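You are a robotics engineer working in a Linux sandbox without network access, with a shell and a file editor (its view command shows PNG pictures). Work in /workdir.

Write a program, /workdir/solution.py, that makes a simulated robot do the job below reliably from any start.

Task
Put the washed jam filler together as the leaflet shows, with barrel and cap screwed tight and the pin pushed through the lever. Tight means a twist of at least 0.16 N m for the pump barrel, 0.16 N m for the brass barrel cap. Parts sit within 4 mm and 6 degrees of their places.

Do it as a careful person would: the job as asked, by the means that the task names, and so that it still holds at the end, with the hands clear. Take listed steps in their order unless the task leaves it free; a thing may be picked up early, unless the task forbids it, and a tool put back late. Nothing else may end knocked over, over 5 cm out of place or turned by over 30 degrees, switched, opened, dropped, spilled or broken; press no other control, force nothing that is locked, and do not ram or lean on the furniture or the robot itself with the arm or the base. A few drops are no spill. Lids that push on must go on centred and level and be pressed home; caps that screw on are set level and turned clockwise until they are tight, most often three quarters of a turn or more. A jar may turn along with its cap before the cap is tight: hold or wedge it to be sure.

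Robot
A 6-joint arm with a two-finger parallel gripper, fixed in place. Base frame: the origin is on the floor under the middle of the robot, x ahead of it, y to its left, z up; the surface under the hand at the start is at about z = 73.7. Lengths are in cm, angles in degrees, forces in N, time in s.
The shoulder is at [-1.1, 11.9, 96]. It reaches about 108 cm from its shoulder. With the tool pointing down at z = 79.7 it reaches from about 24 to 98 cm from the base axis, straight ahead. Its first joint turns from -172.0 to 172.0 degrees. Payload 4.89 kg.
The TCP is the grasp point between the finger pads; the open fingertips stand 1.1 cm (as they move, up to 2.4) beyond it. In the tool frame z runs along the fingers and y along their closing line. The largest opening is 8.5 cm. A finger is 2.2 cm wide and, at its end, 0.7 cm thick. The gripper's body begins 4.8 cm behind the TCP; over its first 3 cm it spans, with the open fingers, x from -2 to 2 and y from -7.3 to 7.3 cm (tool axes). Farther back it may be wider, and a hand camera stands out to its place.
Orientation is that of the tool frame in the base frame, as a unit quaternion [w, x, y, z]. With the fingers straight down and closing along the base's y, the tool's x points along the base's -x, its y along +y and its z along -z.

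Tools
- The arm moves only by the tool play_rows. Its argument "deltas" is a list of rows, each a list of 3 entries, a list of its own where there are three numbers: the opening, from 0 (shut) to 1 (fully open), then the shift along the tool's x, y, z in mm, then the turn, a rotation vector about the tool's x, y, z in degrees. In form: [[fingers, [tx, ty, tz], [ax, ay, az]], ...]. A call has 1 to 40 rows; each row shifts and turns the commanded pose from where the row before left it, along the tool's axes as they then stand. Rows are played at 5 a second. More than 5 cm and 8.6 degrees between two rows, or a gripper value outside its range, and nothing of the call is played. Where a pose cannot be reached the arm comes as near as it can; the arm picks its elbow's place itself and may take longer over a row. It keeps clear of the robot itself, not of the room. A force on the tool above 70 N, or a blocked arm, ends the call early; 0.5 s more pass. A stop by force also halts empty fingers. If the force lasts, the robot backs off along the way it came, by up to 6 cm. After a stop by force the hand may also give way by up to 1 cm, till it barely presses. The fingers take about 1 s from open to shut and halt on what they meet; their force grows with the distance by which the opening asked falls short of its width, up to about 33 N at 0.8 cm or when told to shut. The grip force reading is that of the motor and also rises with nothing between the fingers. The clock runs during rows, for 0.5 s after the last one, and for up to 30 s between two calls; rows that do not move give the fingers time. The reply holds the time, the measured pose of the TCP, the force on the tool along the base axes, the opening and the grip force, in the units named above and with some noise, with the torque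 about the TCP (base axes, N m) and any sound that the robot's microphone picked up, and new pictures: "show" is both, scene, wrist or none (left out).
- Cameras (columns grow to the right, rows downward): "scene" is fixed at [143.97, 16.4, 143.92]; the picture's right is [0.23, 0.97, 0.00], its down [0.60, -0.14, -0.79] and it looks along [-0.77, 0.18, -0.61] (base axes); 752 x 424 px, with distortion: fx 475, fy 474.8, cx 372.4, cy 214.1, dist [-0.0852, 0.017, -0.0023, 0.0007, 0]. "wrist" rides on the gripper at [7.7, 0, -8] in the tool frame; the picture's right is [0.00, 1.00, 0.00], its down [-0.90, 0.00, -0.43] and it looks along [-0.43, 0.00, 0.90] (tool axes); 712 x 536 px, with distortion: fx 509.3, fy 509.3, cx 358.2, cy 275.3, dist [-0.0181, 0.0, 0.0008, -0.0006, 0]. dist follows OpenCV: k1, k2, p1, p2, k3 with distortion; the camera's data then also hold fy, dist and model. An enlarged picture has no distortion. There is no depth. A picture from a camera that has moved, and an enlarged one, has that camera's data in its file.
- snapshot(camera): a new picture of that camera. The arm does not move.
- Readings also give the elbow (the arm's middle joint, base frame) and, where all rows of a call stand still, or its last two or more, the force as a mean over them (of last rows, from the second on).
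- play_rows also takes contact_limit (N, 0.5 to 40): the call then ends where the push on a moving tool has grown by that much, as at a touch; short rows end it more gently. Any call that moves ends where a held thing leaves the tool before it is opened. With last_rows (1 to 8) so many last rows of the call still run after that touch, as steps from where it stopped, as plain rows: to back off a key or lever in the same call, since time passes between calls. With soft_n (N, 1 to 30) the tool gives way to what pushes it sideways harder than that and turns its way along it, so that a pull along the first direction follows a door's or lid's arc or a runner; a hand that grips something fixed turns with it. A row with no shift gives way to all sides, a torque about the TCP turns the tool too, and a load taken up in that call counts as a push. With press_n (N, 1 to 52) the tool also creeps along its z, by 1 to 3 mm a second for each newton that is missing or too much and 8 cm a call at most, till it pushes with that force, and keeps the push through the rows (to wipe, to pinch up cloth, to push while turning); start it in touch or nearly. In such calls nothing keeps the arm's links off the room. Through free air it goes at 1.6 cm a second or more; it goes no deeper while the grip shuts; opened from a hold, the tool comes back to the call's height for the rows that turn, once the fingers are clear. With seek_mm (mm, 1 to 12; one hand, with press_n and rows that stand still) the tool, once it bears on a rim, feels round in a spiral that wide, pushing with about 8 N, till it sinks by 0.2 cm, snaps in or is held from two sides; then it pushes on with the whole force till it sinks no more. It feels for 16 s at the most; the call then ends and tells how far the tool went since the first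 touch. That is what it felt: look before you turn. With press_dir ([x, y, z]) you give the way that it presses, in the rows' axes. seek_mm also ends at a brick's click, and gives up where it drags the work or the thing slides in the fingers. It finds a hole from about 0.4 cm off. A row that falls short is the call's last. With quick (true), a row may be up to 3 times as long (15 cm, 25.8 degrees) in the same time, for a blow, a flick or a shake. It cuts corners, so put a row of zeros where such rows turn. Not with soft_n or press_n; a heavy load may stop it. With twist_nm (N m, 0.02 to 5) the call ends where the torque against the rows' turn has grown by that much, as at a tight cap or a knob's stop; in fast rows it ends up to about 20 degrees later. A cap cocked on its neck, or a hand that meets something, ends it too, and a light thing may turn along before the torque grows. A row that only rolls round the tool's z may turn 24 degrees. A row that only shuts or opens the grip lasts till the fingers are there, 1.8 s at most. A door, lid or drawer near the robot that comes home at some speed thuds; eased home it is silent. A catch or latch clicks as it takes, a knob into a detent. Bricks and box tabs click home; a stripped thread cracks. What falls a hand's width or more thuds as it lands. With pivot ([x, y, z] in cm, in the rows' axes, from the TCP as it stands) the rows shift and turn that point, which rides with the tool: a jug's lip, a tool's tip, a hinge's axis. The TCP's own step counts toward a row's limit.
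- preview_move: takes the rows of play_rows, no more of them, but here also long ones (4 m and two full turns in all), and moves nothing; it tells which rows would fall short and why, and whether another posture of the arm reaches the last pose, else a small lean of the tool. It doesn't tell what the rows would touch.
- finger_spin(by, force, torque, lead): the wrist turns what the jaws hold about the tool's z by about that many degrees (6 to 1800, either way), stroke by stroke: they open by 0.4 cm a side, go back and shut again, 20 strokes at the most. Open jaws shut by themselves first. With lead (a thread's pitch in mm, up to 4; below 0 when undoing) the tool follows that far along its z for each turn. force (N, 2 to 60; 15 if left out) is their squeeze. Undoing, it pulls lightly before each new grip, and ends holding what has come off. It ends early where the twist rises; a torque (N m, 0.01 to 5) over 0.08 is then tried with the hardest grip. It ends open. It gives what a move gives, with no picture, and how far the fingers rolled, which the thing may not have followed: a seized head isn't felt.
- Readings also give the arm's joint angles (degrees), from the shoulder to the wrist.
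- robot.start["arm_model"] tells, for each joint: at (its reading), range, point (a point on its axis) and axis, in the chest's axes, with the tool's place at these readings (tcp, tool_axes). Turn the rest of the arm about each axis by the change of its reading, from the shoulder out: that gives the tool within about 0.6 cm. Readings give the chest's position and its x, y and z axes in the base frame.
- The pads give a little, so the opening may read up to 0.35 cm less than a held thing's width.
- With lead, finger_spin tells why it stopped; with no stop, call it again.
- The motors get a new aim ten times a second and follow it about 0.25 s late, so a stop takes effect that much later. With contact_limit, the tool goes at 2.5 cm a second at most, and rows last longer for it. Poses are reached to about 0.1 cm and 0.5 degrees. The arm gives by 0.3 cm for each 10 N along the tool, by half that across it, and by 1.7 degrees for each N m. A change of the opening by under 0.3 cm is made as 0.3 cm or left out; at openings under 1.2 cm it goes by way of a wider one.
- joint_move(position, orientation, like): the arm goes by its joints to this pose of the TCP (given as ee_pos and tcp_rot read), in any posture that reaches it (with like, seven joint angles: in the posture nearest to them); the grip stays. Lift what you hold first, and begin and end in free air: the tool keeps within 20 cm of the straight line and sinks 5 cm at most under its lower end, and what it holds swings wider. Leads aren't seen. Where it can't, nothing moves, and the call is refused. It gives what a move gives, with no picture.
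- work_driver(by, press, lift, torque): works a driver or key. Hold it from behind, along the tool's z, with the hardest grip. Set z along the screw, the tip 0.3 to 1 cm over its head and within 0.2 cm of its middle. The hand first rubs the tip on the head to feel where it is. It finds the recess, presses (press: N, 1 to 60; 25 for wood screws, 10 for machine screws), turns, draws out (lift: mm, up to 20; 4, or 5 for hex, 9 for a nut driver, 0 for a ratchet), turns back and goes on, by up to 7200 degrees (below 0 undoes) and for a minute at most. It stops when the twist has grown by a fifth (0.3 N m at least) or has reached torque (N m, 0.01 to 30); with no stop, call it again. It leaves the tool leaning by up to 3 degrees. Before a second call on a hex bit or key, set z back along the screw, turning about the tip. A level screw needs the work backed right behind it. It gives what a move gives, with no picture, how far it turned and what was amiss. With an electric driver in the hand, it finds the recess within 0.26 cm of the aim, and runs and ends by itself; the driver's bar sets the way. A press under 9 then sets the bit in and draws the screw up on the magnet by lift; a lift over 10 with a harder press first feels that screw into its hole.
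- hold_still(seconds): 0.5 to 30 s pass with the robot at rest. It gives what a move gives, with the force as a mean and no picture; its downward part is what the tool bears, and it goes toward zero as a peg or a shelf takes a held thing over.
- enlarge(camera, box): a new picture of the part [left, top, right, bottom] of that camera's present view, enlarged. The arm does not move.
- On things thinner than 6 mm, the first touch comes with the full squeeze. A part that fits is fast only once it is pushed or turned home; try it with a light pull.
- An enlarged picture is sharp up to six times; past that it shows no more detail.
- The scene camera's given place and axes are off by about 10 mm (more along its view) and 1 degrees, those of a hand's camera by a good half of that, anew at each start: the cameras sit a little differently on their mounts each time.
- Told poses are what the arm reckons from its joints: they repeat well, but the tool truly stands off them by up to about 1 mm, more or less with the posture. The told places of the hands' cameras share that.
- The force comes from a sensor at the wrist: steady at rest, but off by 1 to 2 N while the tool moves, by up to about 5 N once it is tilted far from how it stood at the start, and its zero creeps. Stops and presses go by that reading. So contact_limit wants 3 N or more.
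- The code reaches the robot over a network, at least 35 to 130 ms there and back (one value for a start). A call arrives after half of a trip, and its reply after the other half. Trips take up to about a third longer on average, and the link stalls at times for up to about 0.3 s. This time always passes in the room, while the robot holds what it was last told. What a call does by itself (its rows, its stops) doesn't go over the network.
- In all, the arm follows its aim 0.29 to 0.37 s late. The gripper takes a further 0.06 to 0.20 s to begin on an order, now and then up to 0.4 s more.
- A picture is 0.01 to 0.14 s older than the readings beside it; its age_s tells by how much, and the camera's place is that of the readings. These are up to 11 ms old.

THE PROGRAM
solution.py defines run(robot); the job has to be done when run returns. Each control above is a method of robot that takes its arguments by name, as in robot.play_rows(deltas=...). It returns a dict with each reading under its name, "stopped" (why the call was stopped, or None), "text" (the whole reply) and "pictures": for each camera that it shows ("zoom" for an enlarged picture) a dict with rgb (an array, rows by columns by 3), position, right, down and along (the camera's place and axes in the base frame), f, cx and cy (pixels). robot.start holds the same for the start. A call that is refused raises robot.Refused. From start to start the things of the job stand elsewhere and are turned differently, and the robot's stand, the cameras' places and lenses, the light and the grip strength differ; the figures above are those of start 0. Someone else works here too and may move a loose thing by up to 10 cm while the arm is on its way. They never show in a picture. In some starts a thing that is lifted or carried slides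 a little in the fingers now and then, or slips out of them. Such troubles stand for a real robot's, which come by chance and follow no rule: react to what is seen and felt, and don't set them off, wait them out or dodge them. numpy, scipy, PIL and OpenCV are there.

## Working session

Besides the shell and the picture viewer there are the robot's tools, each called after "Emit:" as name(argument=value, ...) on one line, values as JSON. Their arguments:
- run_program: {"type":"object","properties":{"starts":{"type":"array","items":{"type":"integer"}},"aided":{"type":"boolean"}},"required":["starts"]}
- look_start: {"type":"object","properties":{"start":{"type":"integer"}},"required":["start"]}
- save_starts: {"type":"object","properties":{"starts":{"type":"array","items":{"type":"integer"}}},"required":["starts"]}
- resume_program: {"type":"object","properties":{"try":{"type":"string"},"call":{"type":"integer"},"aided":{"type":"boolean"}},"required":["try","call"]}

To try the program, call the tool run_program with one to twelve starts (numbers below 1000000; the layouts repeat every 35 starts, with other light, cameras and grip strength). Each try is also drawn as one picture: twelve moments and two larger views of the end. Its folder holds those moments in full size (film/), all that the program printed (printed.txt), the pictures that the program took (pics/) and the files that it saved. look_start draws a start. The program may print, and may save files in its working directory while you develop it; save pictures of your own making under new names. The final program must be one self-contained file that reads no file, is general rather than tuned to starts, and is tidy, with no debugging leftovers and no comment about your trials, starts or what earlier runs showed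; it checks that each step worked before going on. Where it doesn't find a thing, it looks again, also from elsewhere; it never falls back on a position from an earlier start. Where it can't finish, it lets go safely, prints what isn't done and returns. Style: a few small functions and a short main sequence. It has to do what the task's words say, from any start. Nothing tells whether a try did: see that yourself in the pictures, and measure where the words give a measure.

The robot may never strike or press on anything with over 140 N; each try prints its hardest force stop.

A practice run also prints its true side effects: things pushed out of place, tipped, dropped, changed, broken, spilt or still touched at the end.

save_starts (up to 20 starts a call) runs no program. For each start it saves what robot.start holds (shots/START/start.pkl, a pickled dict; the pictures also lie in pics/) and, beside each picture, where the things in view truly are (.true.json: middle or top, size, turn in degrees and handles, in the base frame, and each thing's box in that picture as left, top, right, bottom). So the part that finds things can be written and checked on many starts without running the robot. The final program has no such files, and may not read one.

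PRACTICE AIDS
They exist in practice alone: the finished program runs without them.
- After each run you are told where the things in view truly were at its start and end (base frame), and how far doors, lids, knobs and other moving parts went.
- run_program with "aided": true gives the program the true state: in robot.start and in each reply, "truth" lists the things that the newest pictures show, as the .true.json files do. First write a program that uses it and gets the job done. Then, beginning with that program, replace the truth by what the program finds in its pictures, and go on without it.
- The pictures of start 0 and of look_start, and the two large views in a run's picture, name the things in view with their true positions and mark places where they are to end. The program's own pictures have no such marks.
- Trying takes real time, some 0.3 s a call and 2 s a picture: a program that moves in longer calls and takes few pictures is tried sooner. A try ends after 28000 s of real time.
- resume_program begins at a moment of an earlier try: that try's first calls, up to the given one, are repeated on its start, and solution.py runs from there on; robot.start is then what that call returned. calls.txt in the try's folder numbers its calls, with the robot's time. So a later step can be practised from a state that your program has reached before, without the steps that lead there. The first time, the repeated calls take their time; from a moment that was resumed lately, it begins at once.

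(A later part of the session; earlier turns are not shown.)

```bash
cd /workdir && wc -l src/*.py && cat src/a_geometry.py src/b_models.py
```

```text
  246 src/a_geometry.py
   93 src/b_models.py
  342 src/c_vision.py
  134 src/d_arm.py
  122 src/e_parts.py
  231 src/f_bench.py
  140 src/g_plan.py
  256 src/h_task.py
 1564 total
"""Puts the jam filler together. Lengths are in cm, angles in degrees, forces in N.

Every part has a small solid model. The models are fitted to the edges in the cameras' pictures to
tell where a part lies or how it sits in the fingers, and they keep the arm's moves clear.
"""
import collections
import copy
import functools
import itertools

import cv2
import numpy as np
from scipy.spatial.transform import Rotation

X, Y, Z = np.eye(3)


class Failed(Exception):
    """A step did not work out."""


# ---------------------------------------------------------------- poses

def unit(v):
    return np.asarray(v, float) / (np.linalg.norm(v, axis=-1, keepdims=True) + 1e-12)


def pose(rotation=np.eye(3), place=(0, 0, 0)):
    T = np.eye(4)
    T[:3, :3], T[:3, 3] = rotation, place
    return T


def shift(*place):
    return pose(place=np.hstack(place))


def turn(axis, degrees, about=(0, 0, 0)):
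    R = cv2.Rodrigues(unit(axis) * np.radians(degrees))[0]
    return pose(R, about - R @ about)


def inv(T):
    return pose(T[:3, :3].T, -T[:3, :3].T @ T[:3, 3])


def apply(T, points):
    return np.asarray(points) @ T[:3, :3].T + T[:3, 3]


def rotvec(T):
    return Rotation.from_matrix(T[:3, :3]).as_rotvec()


def angle(a, b):
    return float(np.degrees(np.arccos(np.clip(unit(a) @ unit(b), -1, 1))))


def apart(A, B):
    """Distance and angle between two poses."""
    cosine = (np.sum(A[:3, :3] * B[:3, :3]) - 1) / 2
    return np.linalg.norm(A[:3, 3] - B[:3, 3]), np.degrees(np.arccos(np.clip(cosine, -1, 1)))


def heading(degrees):
    return np.array([np.cos(np.radians(degrees)), np.sin(np.radians(degrees)), 0])


def frame(place, z, y):
    """The pose with this z axis and a y axis as near to y as can be."""
    x = unit(np.cross(y, z))
    return pose(np.c_[x, np.cross(unit(z), x), unit(z)], place)


def swing(a, b, about=(0, 0, 0)):
    """The least turn that takes direction a to direction b."""
    return turn(np.cross(a, b) + 1e-9 * np.cross(a, [1, 2, 3]), angle(a, b), about)


def upright(T):
    return swing(T[:3, 2], Z, T[:3, 3]) @ T


def between(A, B, step, step_degrees):
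    """Poses on the straight way from A (left out) to B."""
    length, degrees = apart(A, B)
    count, axis = int(max(length / step, degrees / step_degrees)) + 1, rotvec(inv(A) @ B)
    return [shift((B - A)[:3, 3] * k) @ A @ turn(axis, degrees * k) for k in np.arange(1, count + 1) / count]


# ---------------------------------------------------------------- solids

class Solid:
    """A profile of (radius, height) points, anticlockwise, swept round a point or a rectangle."""

    def __init__(self, profile, colour, half=(0, 0), at=np.eye(4), drawn=True):
        self.profile, self.half = np.array(profile, float), np.array(half, float)
        self.colour, self.at, self.back, self.drawn = colour, at, inv(at), drawn
        self.sides = np.roll(self.profile, -1, 0) - self.profile
        self.normals = unit(self.sides[:, ::-1] * [1, -1])
        low, high = self.profile.min(0), self.profile.max(0)
        self.middle = apply(at, [0, 0, (low[1] + high[1]) / 2])
        self.radius = np.hypot(np.linalg.norm(half) + high[0], (high[1] - low[1]) / 2)

    def _field(self):
        """The signed distance to the profile, as a table with its first cell and cell size."""
        cell = max(0.02, np.ptp(self.profile, axis=0).max() / 400)
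        low = np.array([0, self.profile[:, 1].min()]) - 0.5
        corners = np.where((self.profile[:, :1] == 0) & [True, False], -1, self.profile)
        inside = np.zeros(((self.profile.max(0) + 0.5 - low) / cell).astype(int)[::-1], np.uint8)
        cv2.fillPoly(inside, [np.round((corners - low) / cell).astype(np.int32)], 1)
        depth = np.maximum(cv2.distanceTransform(inside, cv2.DIST_L2, 5) - 1, 0)
        return (cv2.distanceTransform(1 - inside, cv2.DIST_L2, 5) - depth) * cell, low, cell

    def distance(self, points):
        table, low, cell = self._field
        p = apply(self.back, points)
        out = np.maximum(np.abs(p[:, :2]) - self.half, 0)
        r, z = (np.hypot(out[:, 0], out[:, 1]) - low[0]) / cell, (p[:, 2] - low[1]) / cell
        i, j = np.minimum(r, table.shape[1] - 1), np.clip(z, 0, table.shape[0] - 1)
        near = table[(j + 0.5).astype(int), (i + 0.5).astype(int)]
        beyond = np.hypot(r - i, z - j) * cell
        return np.where(beyond > 0, np.sqrt(near ** 2 + beyond * (beyond + 1)), near)

    def ring(self, radius, spacing):
        """Points of the swept outline at this radius, and their outward directions."""
        count = max(4, 4 * round(2 * np.pi * radius / spacing / 4))
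        a = (np.arange(count) + 0.5) * 2 * np.pi / count
        outward = np.c_[np.cos(a), np.sin(a)]
        feet, outward = [np.sign(outward) * self.half], [outward]
        for k, sign in itertools.product((0, 1), (-1, 1)):
            count = round(2 * self.half[1 - k] / spacing)
            along = ((np.arange(count) + 0.5) / max(count, 1) * 2 - 1)[:, None] * np.eye(2)[1 - k]
            feet.append((along + sign * np.eye(2)[k]) * self.half)
            outward.append(np.tile(sign * np.eye(2)[k], (count, 1)))
        return np.vstack(feet) + radius * np.vstack(outward), np.vstack(outward)

    @functools.lru_cache(256)
    def skin(self, spacing, start=0.0):
        """Points all over the surface, and their normals."""
        points, normals = [np.zeros((0, 3))], [np.zeros((0, 3))]
        for corner, side, normal in zip(self.profile, self.sides, self.normals):
            count = int(np.ceil(np.linalg.norm(side) / spacing - start))
            for r, z in corner + np.outer((np.arange(count) + start) / max(count, 1), side):
                if r > 0:
                    xy, out = self.ring(r, spacing)
                    points.append(np.c_[xy, np.full(len(xy), z)])
                    normals.append(np.c_[out * normal[0], np.full(len(xy), normal[1])])
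            if (corner[0] == 0) != (corner[0] + side[0] == 0):
                x, y = np.meshgrid(*[np.linspace(-h, h, int(2 * h / spacing) + 3)[1:-1] for h in self.half])
                points.append(np.c_[x.ravel(), y.ravel(), np.full(x.size, corner[1])])
                normals.append(np.tile([0, 0, normal[1]], (x.size, 1)))
        return apply(self.at, np.vstack(points)), np.vstack(normals) @ self.at[:3, :3].T

    @functools.lru_cache(256)
    def _rims(self, spacing):
        """Per point of the profile's swept corners: place, tangent, both normals, sharpness."""
        rows = []
        for (r, z), after, before in zip(self.profile, self.normals, np.roll(self.normals, 1, 0)):
            if r > 0:
                xy, out = self.ring(r, spacing if self.half.any() else min(spacing, r * 0.6))
                one = np.ones(len(xy))
                row = np.c_[xy, z * one, -out[:, 1], out[:, 0], 0 * one, out * before[0], before[1] * one,
                            out * after[0], after[1] * one, (before @ after < 0.8) * one]
                rows.append(row[4:] if self.half.any() and r < spacing else row)
        return np.split(np.vstack(rows), [3, 6, 9, 12], axis=1)

    def edges(self, eye, spacing):
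        """Points and tangents of the creases and outlines that face the eye."""
        eye = apply(self.back, eye)
        p, tangent, before, after, sharp = self._rims(spacing)
        one, other = np.sum((eye - p) * before, 1) > 0, np.sum((eye - p) * after, 1) > 0
        keep = (one != other) | (one & (sharp[:, 0] > 0))
        points, tangents = [p[keep]], [tangent[keep]]
        feet = {(a * self.half[0], b * self.half[1]) for a in (-1, 1) for b in (-1, 1)}
        for corner, side, normal in zip(self.profile, self.sides, self.normals):
            count = round(np.hypot(*side) / spacing)
            if count == 0 or abs(normal[0]) < 0.1 or corner[0] == 0:
                continue
            r, z = (corner + np.outer((np.arange(count) + 0.5) / count, side)).T
            for foot, sign in itertools.product(feet, (-1, 1)):
                ex, ey = eye[:2] - foot
                cosine = (corner @ normal - eye[2] * normal[1]) / (normal[0] * np.hypot(ex, ey) + 1e-9)
                if abs(cosine) < 1:
                    a = np.arctan2(ey, ex) + sign * np.arccos(cosine)
                    out = np.array([np.cos(a), np.sin(a)])
                    if min(out * foot) >= 0:
                        points.append(np.column_stack([foot + r[:, None] * out, z]))
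                        tangents.append(np.tile(unit([*(out * side[0]), side[1]]), (count, 1)))
        return apply(self.at, np.vstack(points)), np.vstack(tangents) @ self.at[:3, :3].T


def rod(outline, colour, **more):
    """A turned solid without a bore."""
    return Solid([(0, outline[0][1]), *outline, (0, outline[-1][1])], colour, **more)


def tube(inner, outer, low, high, colour, **more):
    return Solid([(inner, low), (outer, low), (outer, high), (inner, high)], colour, **more)


def block(xs, ys, zs, colour, bevel=0.0, at=np.eye(4), drawn=True):
    r, low, high = bevel or 0.03, min(zs), max(zs)
    arc = [(r * np.cos(a), r - r * np.sin(a)) for a in np.radians([90, 60, 30, 0])] if bevel else [(r, 0)]
    return rod([(a, low + b) for a, b in arc] + [(a, high - b) for a, b in arc[::-1]], colour, drawn=drawn,
               half=(np.ptp(xs) / 2 - r, np.ptp(ys) / 2 - r), at=at @ shift(np.mean(xs), np.mean(ys), 0))


class Shape:
    """Solids that are fixed to each other."""

    def __init__(self, *solids):
        self.solids = solids
        points = self.points(1.0)
        self.middle = (points.min(0) + points.max(0)) / 2
        self.radius = np.linalg.norm(points - self.middle, axis=1).max()

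    @functools.lru_cache(128)
    def points(self, spacing):
        return np.vstack([solid.skin(spacing)[0] for solid in self.solids])

    def distance(self, points):
        return np.min([solid.distance(points) for solid in self.solids], axis=0)

    def hides(self, points, eye):
        """Which points lie behind this shape as seen from the eye."""
        ray = unit(eye - points)
        nearest = np.sum((self.middle - points) * ray, 1)
        chord = self.radius ** 2 - np.sum((points + ray * nearest[:, None] - self.middle) ** 2, 1)
        half = np.sqrt(np.maximum(chord, 0))
        gone = np.maximum(nearest - half, 0.08)
        end = np.minimum(nearest + half, np.linalg.norm(eye - points, axis=1))
        hidden, live = np.zeros(len(points), bool), np.flatnonzero(gone < end)
        while len(live):
            d = self.distance(points[live] + ray[live] * gone[live, None])
            hidden[live] = d < -0.015
            gone[live] += np.maximum(d, np.clip(gone[live] * 0.3, 0.06, 0.25))
            live = live[~hidden[live] & (gone[live] < end[live])]
        return hidden

    def edges(self, eye, spacing):
        found = [solid.edges(eye, spacing) for solid in self.solids if solid.drawn]
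        points, tangents = (np.vstack(column) for column in zip(*found))
        seen = ~self.hides(points, eye)
        return points[seen], tangents[seen]


# ---------------------------------------------------------------- the things of the job

def wire_ring(radius, height, wire):
    around = np.radians(np.arange(0, 360, 30))
    return Solid(np.c_[radius + wire * np.cos(around), height + wire * np.sin(around)], "steel")


# Places on the base, whose origin is on the table under the barrel's axis.
PORT = shift(0, -5.7, 4.52) @ turn(X, 90)
FORK = shift(-7.5, 0, 17.1) @ turn(X, 90)
SOCKET = shift(0, 9.51, 0)
TRAY = shift(0, -10.11, 1.1)

TABLE_HALF, TABLE_HEIGHT = np.array([60, 31]), 73.7
TABLE = Shape(block((-60, 60), (-31, 31), (-3, 0), "wood"))
BASE = Shape(
    block((-10.02, 5.98), (-14.18, 13.53), (0.1, 1.09), "steel", 0.15),
    block((-2.98, 2.98), (-3.47, 12.49), (1.09, 5.89), "steel", 0.15),
    Solid([(0.85, 5.89), (1.96, 5.89), (1.96, 6.93), (1.8, 7.09), (0.95, 7.09), (0.85, 6.99)], "steel"),
    Solid([(1.75, 5.89), (2.4, 5.89), (2.4, 7.34), (1.9, 7.34), (1.75, 7.19)], "steel", at=SOCKET),
    Solid([(0.63, -2.23), (1.26, -2.23), (1.26, 0), (0.78, 0), (0.63, -0.15)], "steel", at=PORT),
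    tube(0.04, 0.37, 0, 0.32, "black", half=(2.9, 3.7), at=TRAY),
    block((-8.69, -6.31), (-1.14, 1.14), (1.09, 16.15), "steel", 0.15),
    block((-8.69, -8.45), (-0.55, 0.55), (16.15, 17.39), "steel"),
    tube(0.42, 1.19, 0.55, 1.15, "steel", at=FORK),
    tube(0.42, 1.19, -1.15, -0.55, "steel", at=FORK))
RACK = Shape(
    block((-10, 10), (-8.5, 8.5), (0, 0.5), "green", 0.12),
    *[block((x - a, x + a), (y - b, y + b), (0.5, top), "green") for x, y, a, b, top in [
        (-5.6, 6.0, 0.25, 0.8, 2.5), (2.0, 6.0, 0.25, 0.8, 2.5), (-4.05, -1.35, 0.78, 0.25, 2.7),
        (-4.05, -5.35, 1.3, 0.25, 2.1), (5.55, 1.1, 1.05, 0.25, 2.3), (5.55, -5.95, 0.88, 0.25, 2.6)]])
STAND = Shape(rod([(4.5, 0), (4.5, 0.5), (2.2, 0.5), (2.2, 1.5), (1.83, 1.5), (1.83, 0.5)], "green"))
BOARD = shift(0, -9.65, 0.55) @ turn(X, 60)
LEAFLET = Shape(
    block((-21, 21), (0, 30.1), (-0.4, 0), "white", at=BOARD),
    block((-21, 21), (-9, 9.65), (0, 0.3), "white"),
    block((-14, 14), (1, 18), (0, 4), "white", at=shift(0, 9.65, 0) @ turn(X, 104), drawn=False))

PAN = Shape(rod([(0.5, 0), (0.5, 1.8), (0.3, 1.8), (0.3, 0.24)], "black", half=(2.28, 3.09)))
NOZZLE = Shape(rod([(0.48, 0), (0.59, 0.11), (0.59, 2.2), (1.14, 2.2), (1.14, 4.02), (0.43, 4.25),
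                    (0.43, 8.6), (0.26, 9.6)], "steel"))
VALVE = Shape(rod([(0.72, 0), (0.8, 0.08), (0.8, 1.2), (1.21, 1.2), (1.21, 1.5), (1.05, 1.7), (0.6, 1.7),
                   (0.6, 3.1), (0.5, 3.2)], "red"))
SPRING = Shape(wire_ring(1.59, 3.5, 0.11), tube(1.52, 1.66, 0, 3.33, "steel"))
BARREL = Shape(Solid([(2.1, 0), (2.45, 0), (2.45, 5.96), (2.28, 5.96), (2.28, 7), (2.1, 7)], "steel"))
PISTON = Shape(rod([(1.85, 0), (1.95, 0.1), (1.95, 0.68)], "white"), rod([(1.95, 0.68), (1.95, 0.98)], "black"),
               rod([(1.95, 0.98), (1.95, 1.55)], "white"), rod([(0.6, 1.55), (0.6, 5.6), (0.5, 5.7)], "steel"))
CAP = Shape(Solid([(2.35, 0), (2.78, 0), (2.78, 1.6), (2.66, 1.71), (0.65, 1.71), (0.65, 1.1), (2.35, 1.1)], "yellow"))
LEVER = Shape(tube(0.42, 0.9, -0.5, 0.5, "steel", at=turn(X, 90)),
              block((-0.59, 0.59), (-0.48, 0.48), (0.75, 10.55), "steel"),
              rod([(0.87, 10.55), (1.03, 15.0), (0.72, 15.5)], "black"))
PIN = Shape(rod([(0.16, 0), (0.28, 0.18), (0.28, 3.02)], "steel"),
            rod([(0.7, 3.02), (0.8, 3.12), (0.8, 5.22), (0.65, 5.38)], "blue"))
HOPPER = Shape(Solid([(1.3, 0), (1.69, 0), (1.69, 1.36), (2.4, 1.36), (2.4, 3.4), (5.2, 6.8), (5.2, 12), (4.9, 12),
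                      (4.9, 6.9), (1.3, 3.4)], "white"))
LID = Shape(rod([(4.8, 0), (4.8, 0.62), (5.4, 0.62), (5.4, 0.93)], "yellow"),
            rod([(1.05, 0.93), (1.05, 3.1), (0.85, 3.3)], "black"))


# The plate that the arm stands on and the mast behind it, in the robot's frame.
PEDESTAL = Shape(block((-12, 17), (-21, 15), (70, 81), "black"), rod([(2.5, 81), (2.5, 170)], "black", at=shift(-6.3, -15.4, 0)))


def blanket(height):
    """The space over the table in which things may stand that have not been seen yet."""
    return Shape(block((-58, 58), (-29, 29), (0, height), "wood"))


def fingertip(gap):
    """How far the fingertips stand beyond the TCP at this opening."""
    return np.sqrt(32.5 - (gap / 2 - 0.55) ** 2) - 3.36


@functools.lru_cache(128)
def fingers(gap):
    y, tip, solids = gap / 2, fingertip(gap), []
    knee, hinge = np.array([0, y + 1.9, tip - 4.5]), np.array([0, 6.1, -6.3 - 0.36 * gap])
    for side in (np.eye(4), turn(Z, 180)):
        solids += [block((-1.1, 1.1), (y, y + 0.73), (tip - 3.7, tip), "black", at=side),
                   block((-0.8, 0.8), (y + 0.7, y + 1.42), (tip - 3.7, tip - 0.55), "black", at=side, drawn=False),
                   block((-1.95, 1.95), (y + 0.1, y + 1.5), (tip - 5.6, tip - 3.65), "black", at=side, drawn=False),
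                   block((-1.4, 1.4), (-0.75, 0.75), (-0.7, np.linalg.norm(hinge - knee) + 0.7), "black",
                         at=side @ frame(knee, hinge - knee, Y), drawn=False)]
    return Shape(*solids)


PALM = Shape(block((-2, 2), (-4.2, 4.2), (-9, -4.8), "black"),
             block((-3, 3), (-3.8, 3.8), (-10, -6.8), "black"),
             rod([(4, -20), (4, -8.5)], "black"),
             block((-5.8, -3), (-1.8, 1.8), (-12, -7.2), "black"),
             block((3, 10.6), (-1.9, 1.9), (-11.8, -7.2), "black"))
```

```bash
cd /workdir && cat src/c_vision.py
```

```text
# ---------------------------------------------------------------- pictures

COLOURS = ["steel", "white", "black", "red", "blue", "yellow", "green", "wood", "ground"]
RECOGNISED = 0.33  # the least likeness at which a thing counts as seen


class Body:
    """A shape at a pose, in the room or in the tool's frame, and how sure that pose is."""

    def __init__(self, shape, T, doubt=(1, 1, 1, 5, 5, 5), on_tool=False):
        self.shape, self.on_tool = shape, on_tool
        self.expect(T, doubt)

    def expect(self, T, doubt):
        self.T, self.prior, self.doubt = T, T, np.r_[doubt[:3], np.radians(doubt[3:])]

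    @property
    def middle(self):
        return apply(self.T, self.shape.middle)


def ramp(values, zero, one):
    return np.clip((values - zero) / (one - zero), 0, 1)


class View:
    """A picture. Its camera is a Body: the true place of the lens against the told one."""

    def __init__(self, picture, camera, tool, gap):
        axes = Rotation.from_matrix(np.c_[picture["right"], picture["down"], picture["along"]])
        self.told, self.camera, self.tool = pose(axes.as_matrix(), picture["position"]), camera, tool
        self.f, self.centre, self.rgb = picture["f"], np.array([picture["cx"], picture["cy"]]), picture["rgb"]
        self.size = np.array(self.rgb.shape[1::-1])
        self.hand = [Body(fingers(round(gap, 1)), np.eye(4), on_tool=True)]
        if "dist" in picture:
            lens = np.array([[self.f, 0, picture["cx"]], [0, self.f, picture["cy"]], [0, 0, 1]])
            self.rgb = cv2.undistort(self.rgb, lens, np.array(picture["dist"]))

    def to_lens(self, body=None):
        room = inv(self.told @ self.camera.T)
        return room if body is None else room @ self.tool @ body.T if body.on_tool else room @ body.T

    def pixels(self, points):
        return points[..., :2] / np.maximum(points[..., 2:], 0.5) * self.f + self.centre

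    def shows(self, point, border=0):
        pixel = self.pixels(apply(self.to_lens(), point))
        return np.all((pixel > border) & (pixel < self.size - border), axis=-1)

    def slopes(self):
        lab = cv2.GaussianBlur(cv2.cvtColor(self.rgb.astype(np.float32) / 255, cv2.COLOR_RGB2Lab), (0, 0), 1.0)
        return cv2.Sobel(lab, -1, 1, 0, scale=1 / 8), cv2.Sobel(lab, -1, 0, 1, scale=1 / 8)

    def colours(self):
        """How much each pixel looks like each of COLOURS (0 to 255), judged against the wood."""
        rgb = cv2.GaussianBlur(self.rgb.astype(np.float32), (0, 0), 0.8)
        warm, gold = np.moveaxis(-np.diff(np.log(rgb + 8), axis=2), 2, 0)
        wood = (warm > 0.1) & (warm < 0.6) & (gold > 0.3) & (gold < 0.9) & (rgb[..., 0] > 90)
        enough = wood.mean() > 0.05
        tint = (warm + gold) / (np.median((warm + gold)[wood]) if enough else 0.8)
        light = rgb.max(2) / (np.median(rgb[wood, 0]) if enough else 190)
        blue = ramp(gold, -0.08, -0.3) * ramp(warm, 0, -0.2)
        green = ramp(warm, -0.08, -0.25) * ramp(gold, 0, 0.15)
        red = ramp(warm - gold, 0.25, 0.55)
        yellow = ramp(gold - 0.6 * warm, 0.38, 0.58) * (1 - green)
        black = ramp(light, 0.55, 0.3) * (1 - green) * (1 - blue) * ramp(tint, 1.2, 0.8)
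        steel = ramp(tint, 0.85, 0.5) * (1 - green) * (1 - blue) * ramp(light, 0.15, 0.35)
        white = ramp(tint, 0.75, 0.45) * (1 - green) * (1 - blue) * ramp(light, 0.5, 0.85)
        wood = ramp(tint, 0.5, 0.8) * (1 - yellow) * (1 - red) * (1 - black) * (1 - green)
        return (np.dstack([steel, white, black, red, blue, yellow, green, wood, green + wood]) * 255).astype(np.uint8)

    def lines(self):
        """How strong an edge each pixel has in each of eight directions (0 to 255)."""
        gx, gy = self.slopes
        doubled = np.sum(gy * gy - gx * gx, 2) - 2j * np.sum(gx * gy, 2)
        size = np.sqrt(np.abs(doubled))
        strength = size ** 2 / (size ** 2 + 4) * 255
        return np.dstack([ramp((doubled * np.exp(-0.25j * np.pi * k)).real / (size ** 2 + 1e-6), 0.5, 0.9) * strength
                          for k in range(8)]).astype(np.uint8)

    def covered(self, bodies):
        """A mask of the pixels that these bodies take up."""
        mask = np.zeros(self.size[::-1], np.uint8)
        for body in bodies:
            for solid in body.shape.solids:
                outline = self.pixels(apply(self.to_lens(body), solid.skin(1.0)[0]))
                cv2.fillConvexPoly(mask, cv2.convexHull(outline.astype(np.int32)), 1)
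        return mask

    def uncovered(self, bodies):
        """A mask of the pixels that show neither the fingers nor one of these bodies."""
        return cv2.erode(1 - self.covered(self.hand + bodies), np.ones((7, 7)), borderValue=0)


# ---------------------------------------------------------------- fitting shapes to edges

class Sighting:
    """A body's visible edge points in a view, each with the picture's edges across from it."""

    def __init__(self, body, view, reach, others=()):
        self.body, self.view = body, view
        lens = view.to_lens(body)
        points, tangents = body.shape.edges(inv(lens)[:3, 3], np.clip(round(body.shape.radius / 25, 2), 0.12, 0.4))
        seen = apply(lens, points)
        keep = np.all((view.pixels(seen) > 4) & (view.pixels(seen) < view.size - 5), axis=1) & (seen[:, 2] > 2)
        for other in [*view.hand, *others]:
            if other.shape is not body.shape:
                back = inv(view.to_lens(other))
                keep[keep] = ~other.shape.hides(apply(back, seen[keep]), back[:3, 3])
        self.points, pixels = points[keep], view.pixels(seen[keep])
        self.normals = unit(view.pixels(apply(lens, (points + 0.01 * tangents)[keep])) - pixels)[:, ::-1] * [1, -1]
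        self.scale = view.f / np.median(seen[keep, 2]) if keep.any() else 1
        self.owner, self.place, self.strength = np.zeros((3, 0), int)
        if keep.any():
            self._scan(pixels, int(reach * self.scale + 4))

    def _scan(self, pixels, width):
        grid = (pixels[:, None] + self.normals[:, None] * np.arange(-width, width + 1)[:, None]).astype(np.float32)
        gx, gy = (cv2.remap(slope, grid, None, cv2.INTER_LINEAR) for slope in self.view.slopes)
        across = np.linalg.norm(gx * self.normals[:, :1, None] + gy * self.normals[:, 1:, None], axis=2)
        before, peak, after = across[:, :-2], across[:, 1:-1], across[:, 2:]
        at = np.nonzero((peak > before) & (peak >= after) & (peak > 0.3))
        fraction = 0.5 * (before - after)[at] / (before - 2 * peak + after)[at]
        squareness = peak[at] ** 2 / np.sum(gx ** 2 + gy ** 2, 2)[:, 1:-1][at]
        self.owner = at[0]
        self.place = np.sum(pixels * self.normals, 1)[at[0]] + at[1] + 1 - width + fraction
        self.strength = peak[at] / (peak[at] + 2) * squareness ** 6

    def match(self, tolerance):
        """The points in the lens's frame, their miss in pixels, and how well an edge backs each."""
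        seen = apply(self.view.to_lens(self.body), self.points)
        miss = self.place - np.sum(self.view.pixels(seen) * self.normals, 1)[self.owner]
        weight = self.strength * np.exp(-0.5 * (miss / np.hypot(tolerance * self.scale, 0.8)) ** 2)
        total = np.bincount(self.owner, weight, len(seen))
        return seen, np.bincount(self.owner, weight * miss, len(seen)) / (total + 1e-9), total / (total + 0.25)


def adjust(sightings, free, tolerance):
    """One least-squares step of the free bodies and cameras toward the edges."""
    rows, misses = [], []
    for k, body in enumerate(free):
        rows.append(np.zeros((6, len(free), 6)))
        rows[-1][:, k] = np.kron(np.eye(2), body.T[:3, :3]) / body.doubt[:, None]
        misses.append(np.r_[(body.prior - body.T)[:3, 3], rotvec(body.prior @ inv(body.T))] / body.doubt)
    for s in sightings:
        seen, miss, backing = s.match(tolerance)
        weight = np.sqrt(backing / max(1, len(seen) / 150)) / np.hypot(0.03 * s.scale, 1)
        pull = np.c_[s.normals, -np.sum(s.normals * seen[:, :2], 1) / seen[:, 2]] * (weight * s.view.f / seen[:, 2])[:, None]
        rows.append(np.zeros((len(seen), len(free), 6)))
        misses.append(miss * weight)
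        if s.body in free:
            own = pull @ s.view.to_lens(s.body)[:3, :3]
            rows[-1][:, free.index(s.body)] = np.c_[own, np.cross(s.points, own)]
        if s.view.camera in free:
            rows[-1][:, free.index(s.view.camera)] = -np.c_[pull, np.cross(seen, pull)]
    J = np.vstack(rows).reshape(-1, 6 * len(free))
    for body, step in zip(free, np.linalg.solve(J.T @ J, J.T @ np.concatenate(misses)).reshape(-1, 6)):
        body.T = body.T @ pose(cv2.Rodrigues(step[3:])[0], step[:3])


def sight(bodies, views, reach, others):
    return [Sighting(body, view, reach, others) for body in bodies for view in views
            if body.on_tool or view.shows(apply(body.T, body.shape.points(2.0))).any()]


def support(sightings):
    """The share of the edge points that the pictures bear out."""
    backing = np.concatenate([np.zeros(8)] + [s.match(0.03)[2] for s in sightings])
    return float(np.mean(ramp(backing, 0.2, 0.55)))


def fit(bodies, views, reaches=(0.5, 0.2, 0.08), others=(), free=None):
    """Moves the bodies onto their edges, looking ever less far. Returns the support."""
    for reach in reaches:
        sightings = sight(bodies, views, reach, others)
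        for share in (0.5, 0.5, 0.35, 0.25, 0.18, 0.18):
            adjust(sightings, bodies if free is None else free, reach * share)
    return support(sightings)


def colour_match(body, views, others=()):
    """How far the body's visible surface has its colours in the pictures. Steel may mirror the table."""
    spacing, found = round(body.shape.radius / 7, 2), [np.full(1, 0.4)]
    for view, solid in itertools.product(views, [s for s in body.shape.solids if s.drawn]):
        lens, (points, normals) = view.to_lens(body), solid.skin(spacing, 0.5)
        to_eye, up = unit(inv(lens)[:3, 3] - points), view.to_lens()[:3, 2] @ lens[:3, :3]
        facing = np.sum(to_eye * normals, 1)
        mirrors_table = (2 * facing * (normals @ up) < to_eye @ up) & (solid.colour == "steel")
        seen = apply(lens, points)
        keep = (facing > 0.4) & np.all((view.pixels(seen) > 0) & (view.pixels(seen) < view.size - 1), axis=1)
        for other in {body, *view.hand, *others} if keep.any() else ():
            back = inv(view.to_lens(other))
            keep[keep] = ~other.shape.hides(apply(back, seen[keep]), back[:3, 3])
        u, v = np.round(view.pixels(seen[keep])).astype(int).T
        colours = view.colours[v, u] / 255
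        found.append(np.maximum(colours[:, COLOURS.index(solid.colour)], 0.4 * colours[:, -1] * mirrors_table[keep]))
    return float(np.mean(np.concatenate(found)))


def likeness(body, views, others=()):
    """From 0 to 1, how much the pictures look as if the body were there."""
    return support(sight([body], views, 0.1, others)) * min(1, 0.25 + 1.5 * colour_match(body, views, others))


# ---------------------------------------------------------------- searching for a shape

class Template:
    """A resting shape seen from above: coloured spots, spots of ground round it, and edges."""

    def __init__(self, shape, rest):
        eye, spots = apply(inv(rest), [0.1, 0.2, 300]), []
        for solid in (s for s in shape.solids if s.drawn):
            points, normals = solid.skin(round(min(shape.radius / 14, 0.6), 2), 0.1)
            points = (points - 0.15 * normals)[(normals @ rest[2, :3] > -0.1) & ~shape.hides(points + 0.05 * normals, eye)]
            spots.append(np.c_[apply(rest, points), np.full(len(points), COLOURS.index(solid.colour))])
        outline = cv2.convexHull(apply(rest, shape.points(0.5))[:, :2].astype(np.float32))[:, 0]
        ways = np.array([heading(a)[:2] for a in range(15, 360, 30)])
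        reach = np.max(outline @ ways.T, axis=0) + 0.5 + shape.radius / 8
        halo = ways * np.min(reach / np.maximum(ways @ ways.T, 1e-3), axis=1)[:, None]
        around = COLOURS.index("wood" if shape.solids[0].colour == "green" else "ground")
        self.spots, self.halo = self.thin(np.vstack(spots), 26), np.c_[halo, np.zeros(12), np.full(12, around)]
        points, tangents = shape.edges(eye, round(shape.radius / 20, 2))
        edges = np.c_[apply(rest, points), apply(rest, points + 0.1 * tangents)]
        self.edges = self.thin(edges[np.abs(tangents @ rest[2, :3]) < 0.95], 70)

    @staticmethod
    def thin(rows, count):
        """So many rows whose points lie far from each other."""
        chosen, gaps = [], np.full(len(rows), np.inf)
        for _ in range(count):
            chosen.append(rows[np.argmax(gaps)])
            gaps = np.minimum(gaps, np.linalg.norm(rows[:, :3] - chosen[-1][:3], axis=1))
        return np.array(chosen)

    def likely(self, places, views, masks):
        """Those places round which the pictures show the most of the shape's colours."""
        colours, found, seen = np.unique(self.spots[:, 3]).astype(int), 0, 0.2
        middles = places + np.mean(self.spots[:, 2]) * Z
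        for view, mask in zip(views, masks):
            u, v = np.clip(view.pixels(apply(view.to_lens(), middles)), 0, view.size - 1).astype(int).T
            found += cv2.blur(view.colours[..., colours].max(2) * mask, (15, 15))[v, u] * mask[v, u].astype(float)
            seen += mask[v, u]
        return places[np.argsort(-found / seen)[:1500]]

    def score(self, guesses, views, masks, tolerance=None):
        """Scores rows of (x, y, z, yaw) by colour, by the ground round them and, given a tolerance, by edges."""
        sums, counts = np.zeros((2, 3, len(guesses)))
        for view, mask in zip(views, masks):
            inside = np.flatnonzero(view.shows(guesses[:, :3], -60))
            probes = [(view.colours, *self._project(spots[:, :3], guesses[inside], view), spots[:, 3])
                      for spots in (self.spots, self.halo)]
            if tolerance and len(inside):
                start, end = (self._project(p, guesses[inside], view) for p in np.hsplit(self.edges, 2))
                width = int(tolerance * view.f / np.linalg.norm(guesses[inside[0], :3] - view.told[:3, 3])) | 1
                probes.append((cv2.dilate(view.lines, np.ones((width, width))), *start,
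                               np.round(np.arctan2(*(end - start)[::-1]) * 8 / np.pi) % 8))
            for k, (picture, *index) in enumerate(probes):
                u, v, layer = (values.astype(int) for values in index)
                sums[k, inside] += np.mean(picture[v, u, layer] * mask[v, u], 1)
                counts[k, inside] += np.mean(mask[v, u], 1)
        return [0.7, 0.3, 1] @ (sums / 255 / (counts + 0.15))

    @staticmethod
    def _project(points, guesses, view):
        lens, (x, y, z) = view.to_lens(), points.T
        terms = np.c_[np.cos(guesses[:, 3]), np.sin(guesses[:, 3]), np.ones(len(guesses))].astype(np.float32)
        places = apply(lens, guesses[:, :3]).astype(np.float32)
        u, v, depth = (terms @ np.array([a * x + b * y, b * x - a * y, c * z], np.float32) + places[:, k:k + 1]
                       for k, (a, b, c) in enumerate(lens[:3, :3]))
        scale = np.float32(view.f) / np.maximum(depth, 1)
        return np.array([np.clip(w * scale + float(c + 0.5), 0, int(n - 1)) for w, c, n in zip((u, v), view.centre, view.size)])


def best_spread(guesses, scores, cell, each, count):
    """The best guesses, at most so many in each square cell."""
    order = np.argsort(-scores)[:60 * count]
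    key = np.floor(guesses[order, :2] / cell) @ [1, 1000]
    grouped = np.argsort(key, kind="stable")
    rank = np.arange(len(key)) - np.searchsorted(key[grouped], key[grouped])
    return guesses[order[np.sort(grouped[rank < each])[:count]]]


def search(shape, rest, views, masks, ground, lifts=(0,), round_=False, count=4):
    """Likely poses of a resting shape, from coarse to fine. ground(step) gives the places to try."""
    template, step = Template(shape, rest), max(0.5, shape.radius / 8)
    yaw_step = 0 if round_ else 2 * np.pi / np.clip(round(6 * shape.radius / step), 16, 36)
    places = template.likely(ground(step) + np.median(lifts) * Z, views, masks)
    yaws = np.arange(0, 6.28, yaw_step or 7)
    guesses = np.c_[np.repeat(places, len(yaws), 0), np.tile(yaws, len(places))]
    scores = np.concatenate([template.score(chunk, views, masks) for chunk in np.array_split(guesses, 1 + len(guesses) // 8000)])
    guesses = best_spread(guesses, scores, 6 * step, 3 if round_ else 20, 400)
    cell = np.array([step, step, np.ptp(lifts), yaw_step])
    while cell[0] > 0.2:
        cell /= 2
        guesses = (guesses[:, None] + list(itertools.product(*[{-size / 2, size / 2} for size in cell]))).reshape(-1, 4)
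        guesses = best_spread(guesses, template.score(guesses, views, masks, cell[0]), 3, 40, 300)
    found = []
    while len(guesses) and len(found) < count:
        found += [shift(guesses[0, :3]) @ turn(Z, np.degrees(guesses[0, 3]) + flip) @ rest
                  for flip in ([0] if round_ else [0, 180])]
        gaps = guesses - guesses[0]
        guesses = guesses[(np.hypot(gaps[:, 0], gaps[:, 1]) > 1.2) | (np.cos(2 * gaps[:, 3]) < 0.3)]
    return found


def resting(shape, T):
    """This attitude of the shape, set down on z = 0 with its middle over the origin."""
    return shift(-apply(T, shape.middle)[:2], -apply(T, shape.points(0.3))[:, 2].min()) @ T


def plan_of(views, masks, height):
    """Maps of a level plane, a cm to the pixel: how far any picture shows bare ground there, and where one looks."""
    x, y = np.meshgrid(*[np.arange(-160.0, 161)] * 2)
    bare, seen = 0, 0
    for view, mask in zip(views, masks):
        pixels = view.pixels(apply(view.to_lens(), np.dstack([x, y, 0 * x + height]))).astype(np.float32)
        mask = cv2.remap(mask, pixels, None, cv2.INTER_NEAREST)
        bare = np.maximum(bare, mask * cv2.remap(view.colours[..., -1] / 255, pixels, None, cv2.INTER_LINEAR))
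        seen = np.maximum(seen, mask)
    return bare ** 2, seen


def best_rectangle(plan, size, height, border=0):
    """The pose of a rectangle that has the most of the map inside, and the least in a border round it."""
    found = []
    for yaw in range(180):
        turned = cv2.warpAffine(plan, cv2.getRotationMatrix2D((160, 160), yaw, 1), plan.shape)
        inner, outer = (cv2.boxFilter(turned, -1, tuple(np.add(size, 2 * more)), normalize=False) for more in (0, border))
        _, score, _, place = cv2.minMaxLoc(3 * inner - 2 * outer)
        found.append((score, yaw, place))
    _, yaw, place = max(found)
    return turn(Z, yaw) @ shift(place[0] - 160.5, place[1] - 160.5, height)


def find_table(views, height):
    bare, seen = plan_of(views, [view.uncovered([]) for view in views], height)
    return best_rectangle(bare - 0.15 * seen, 2 * TABLE_HALF, height)
```

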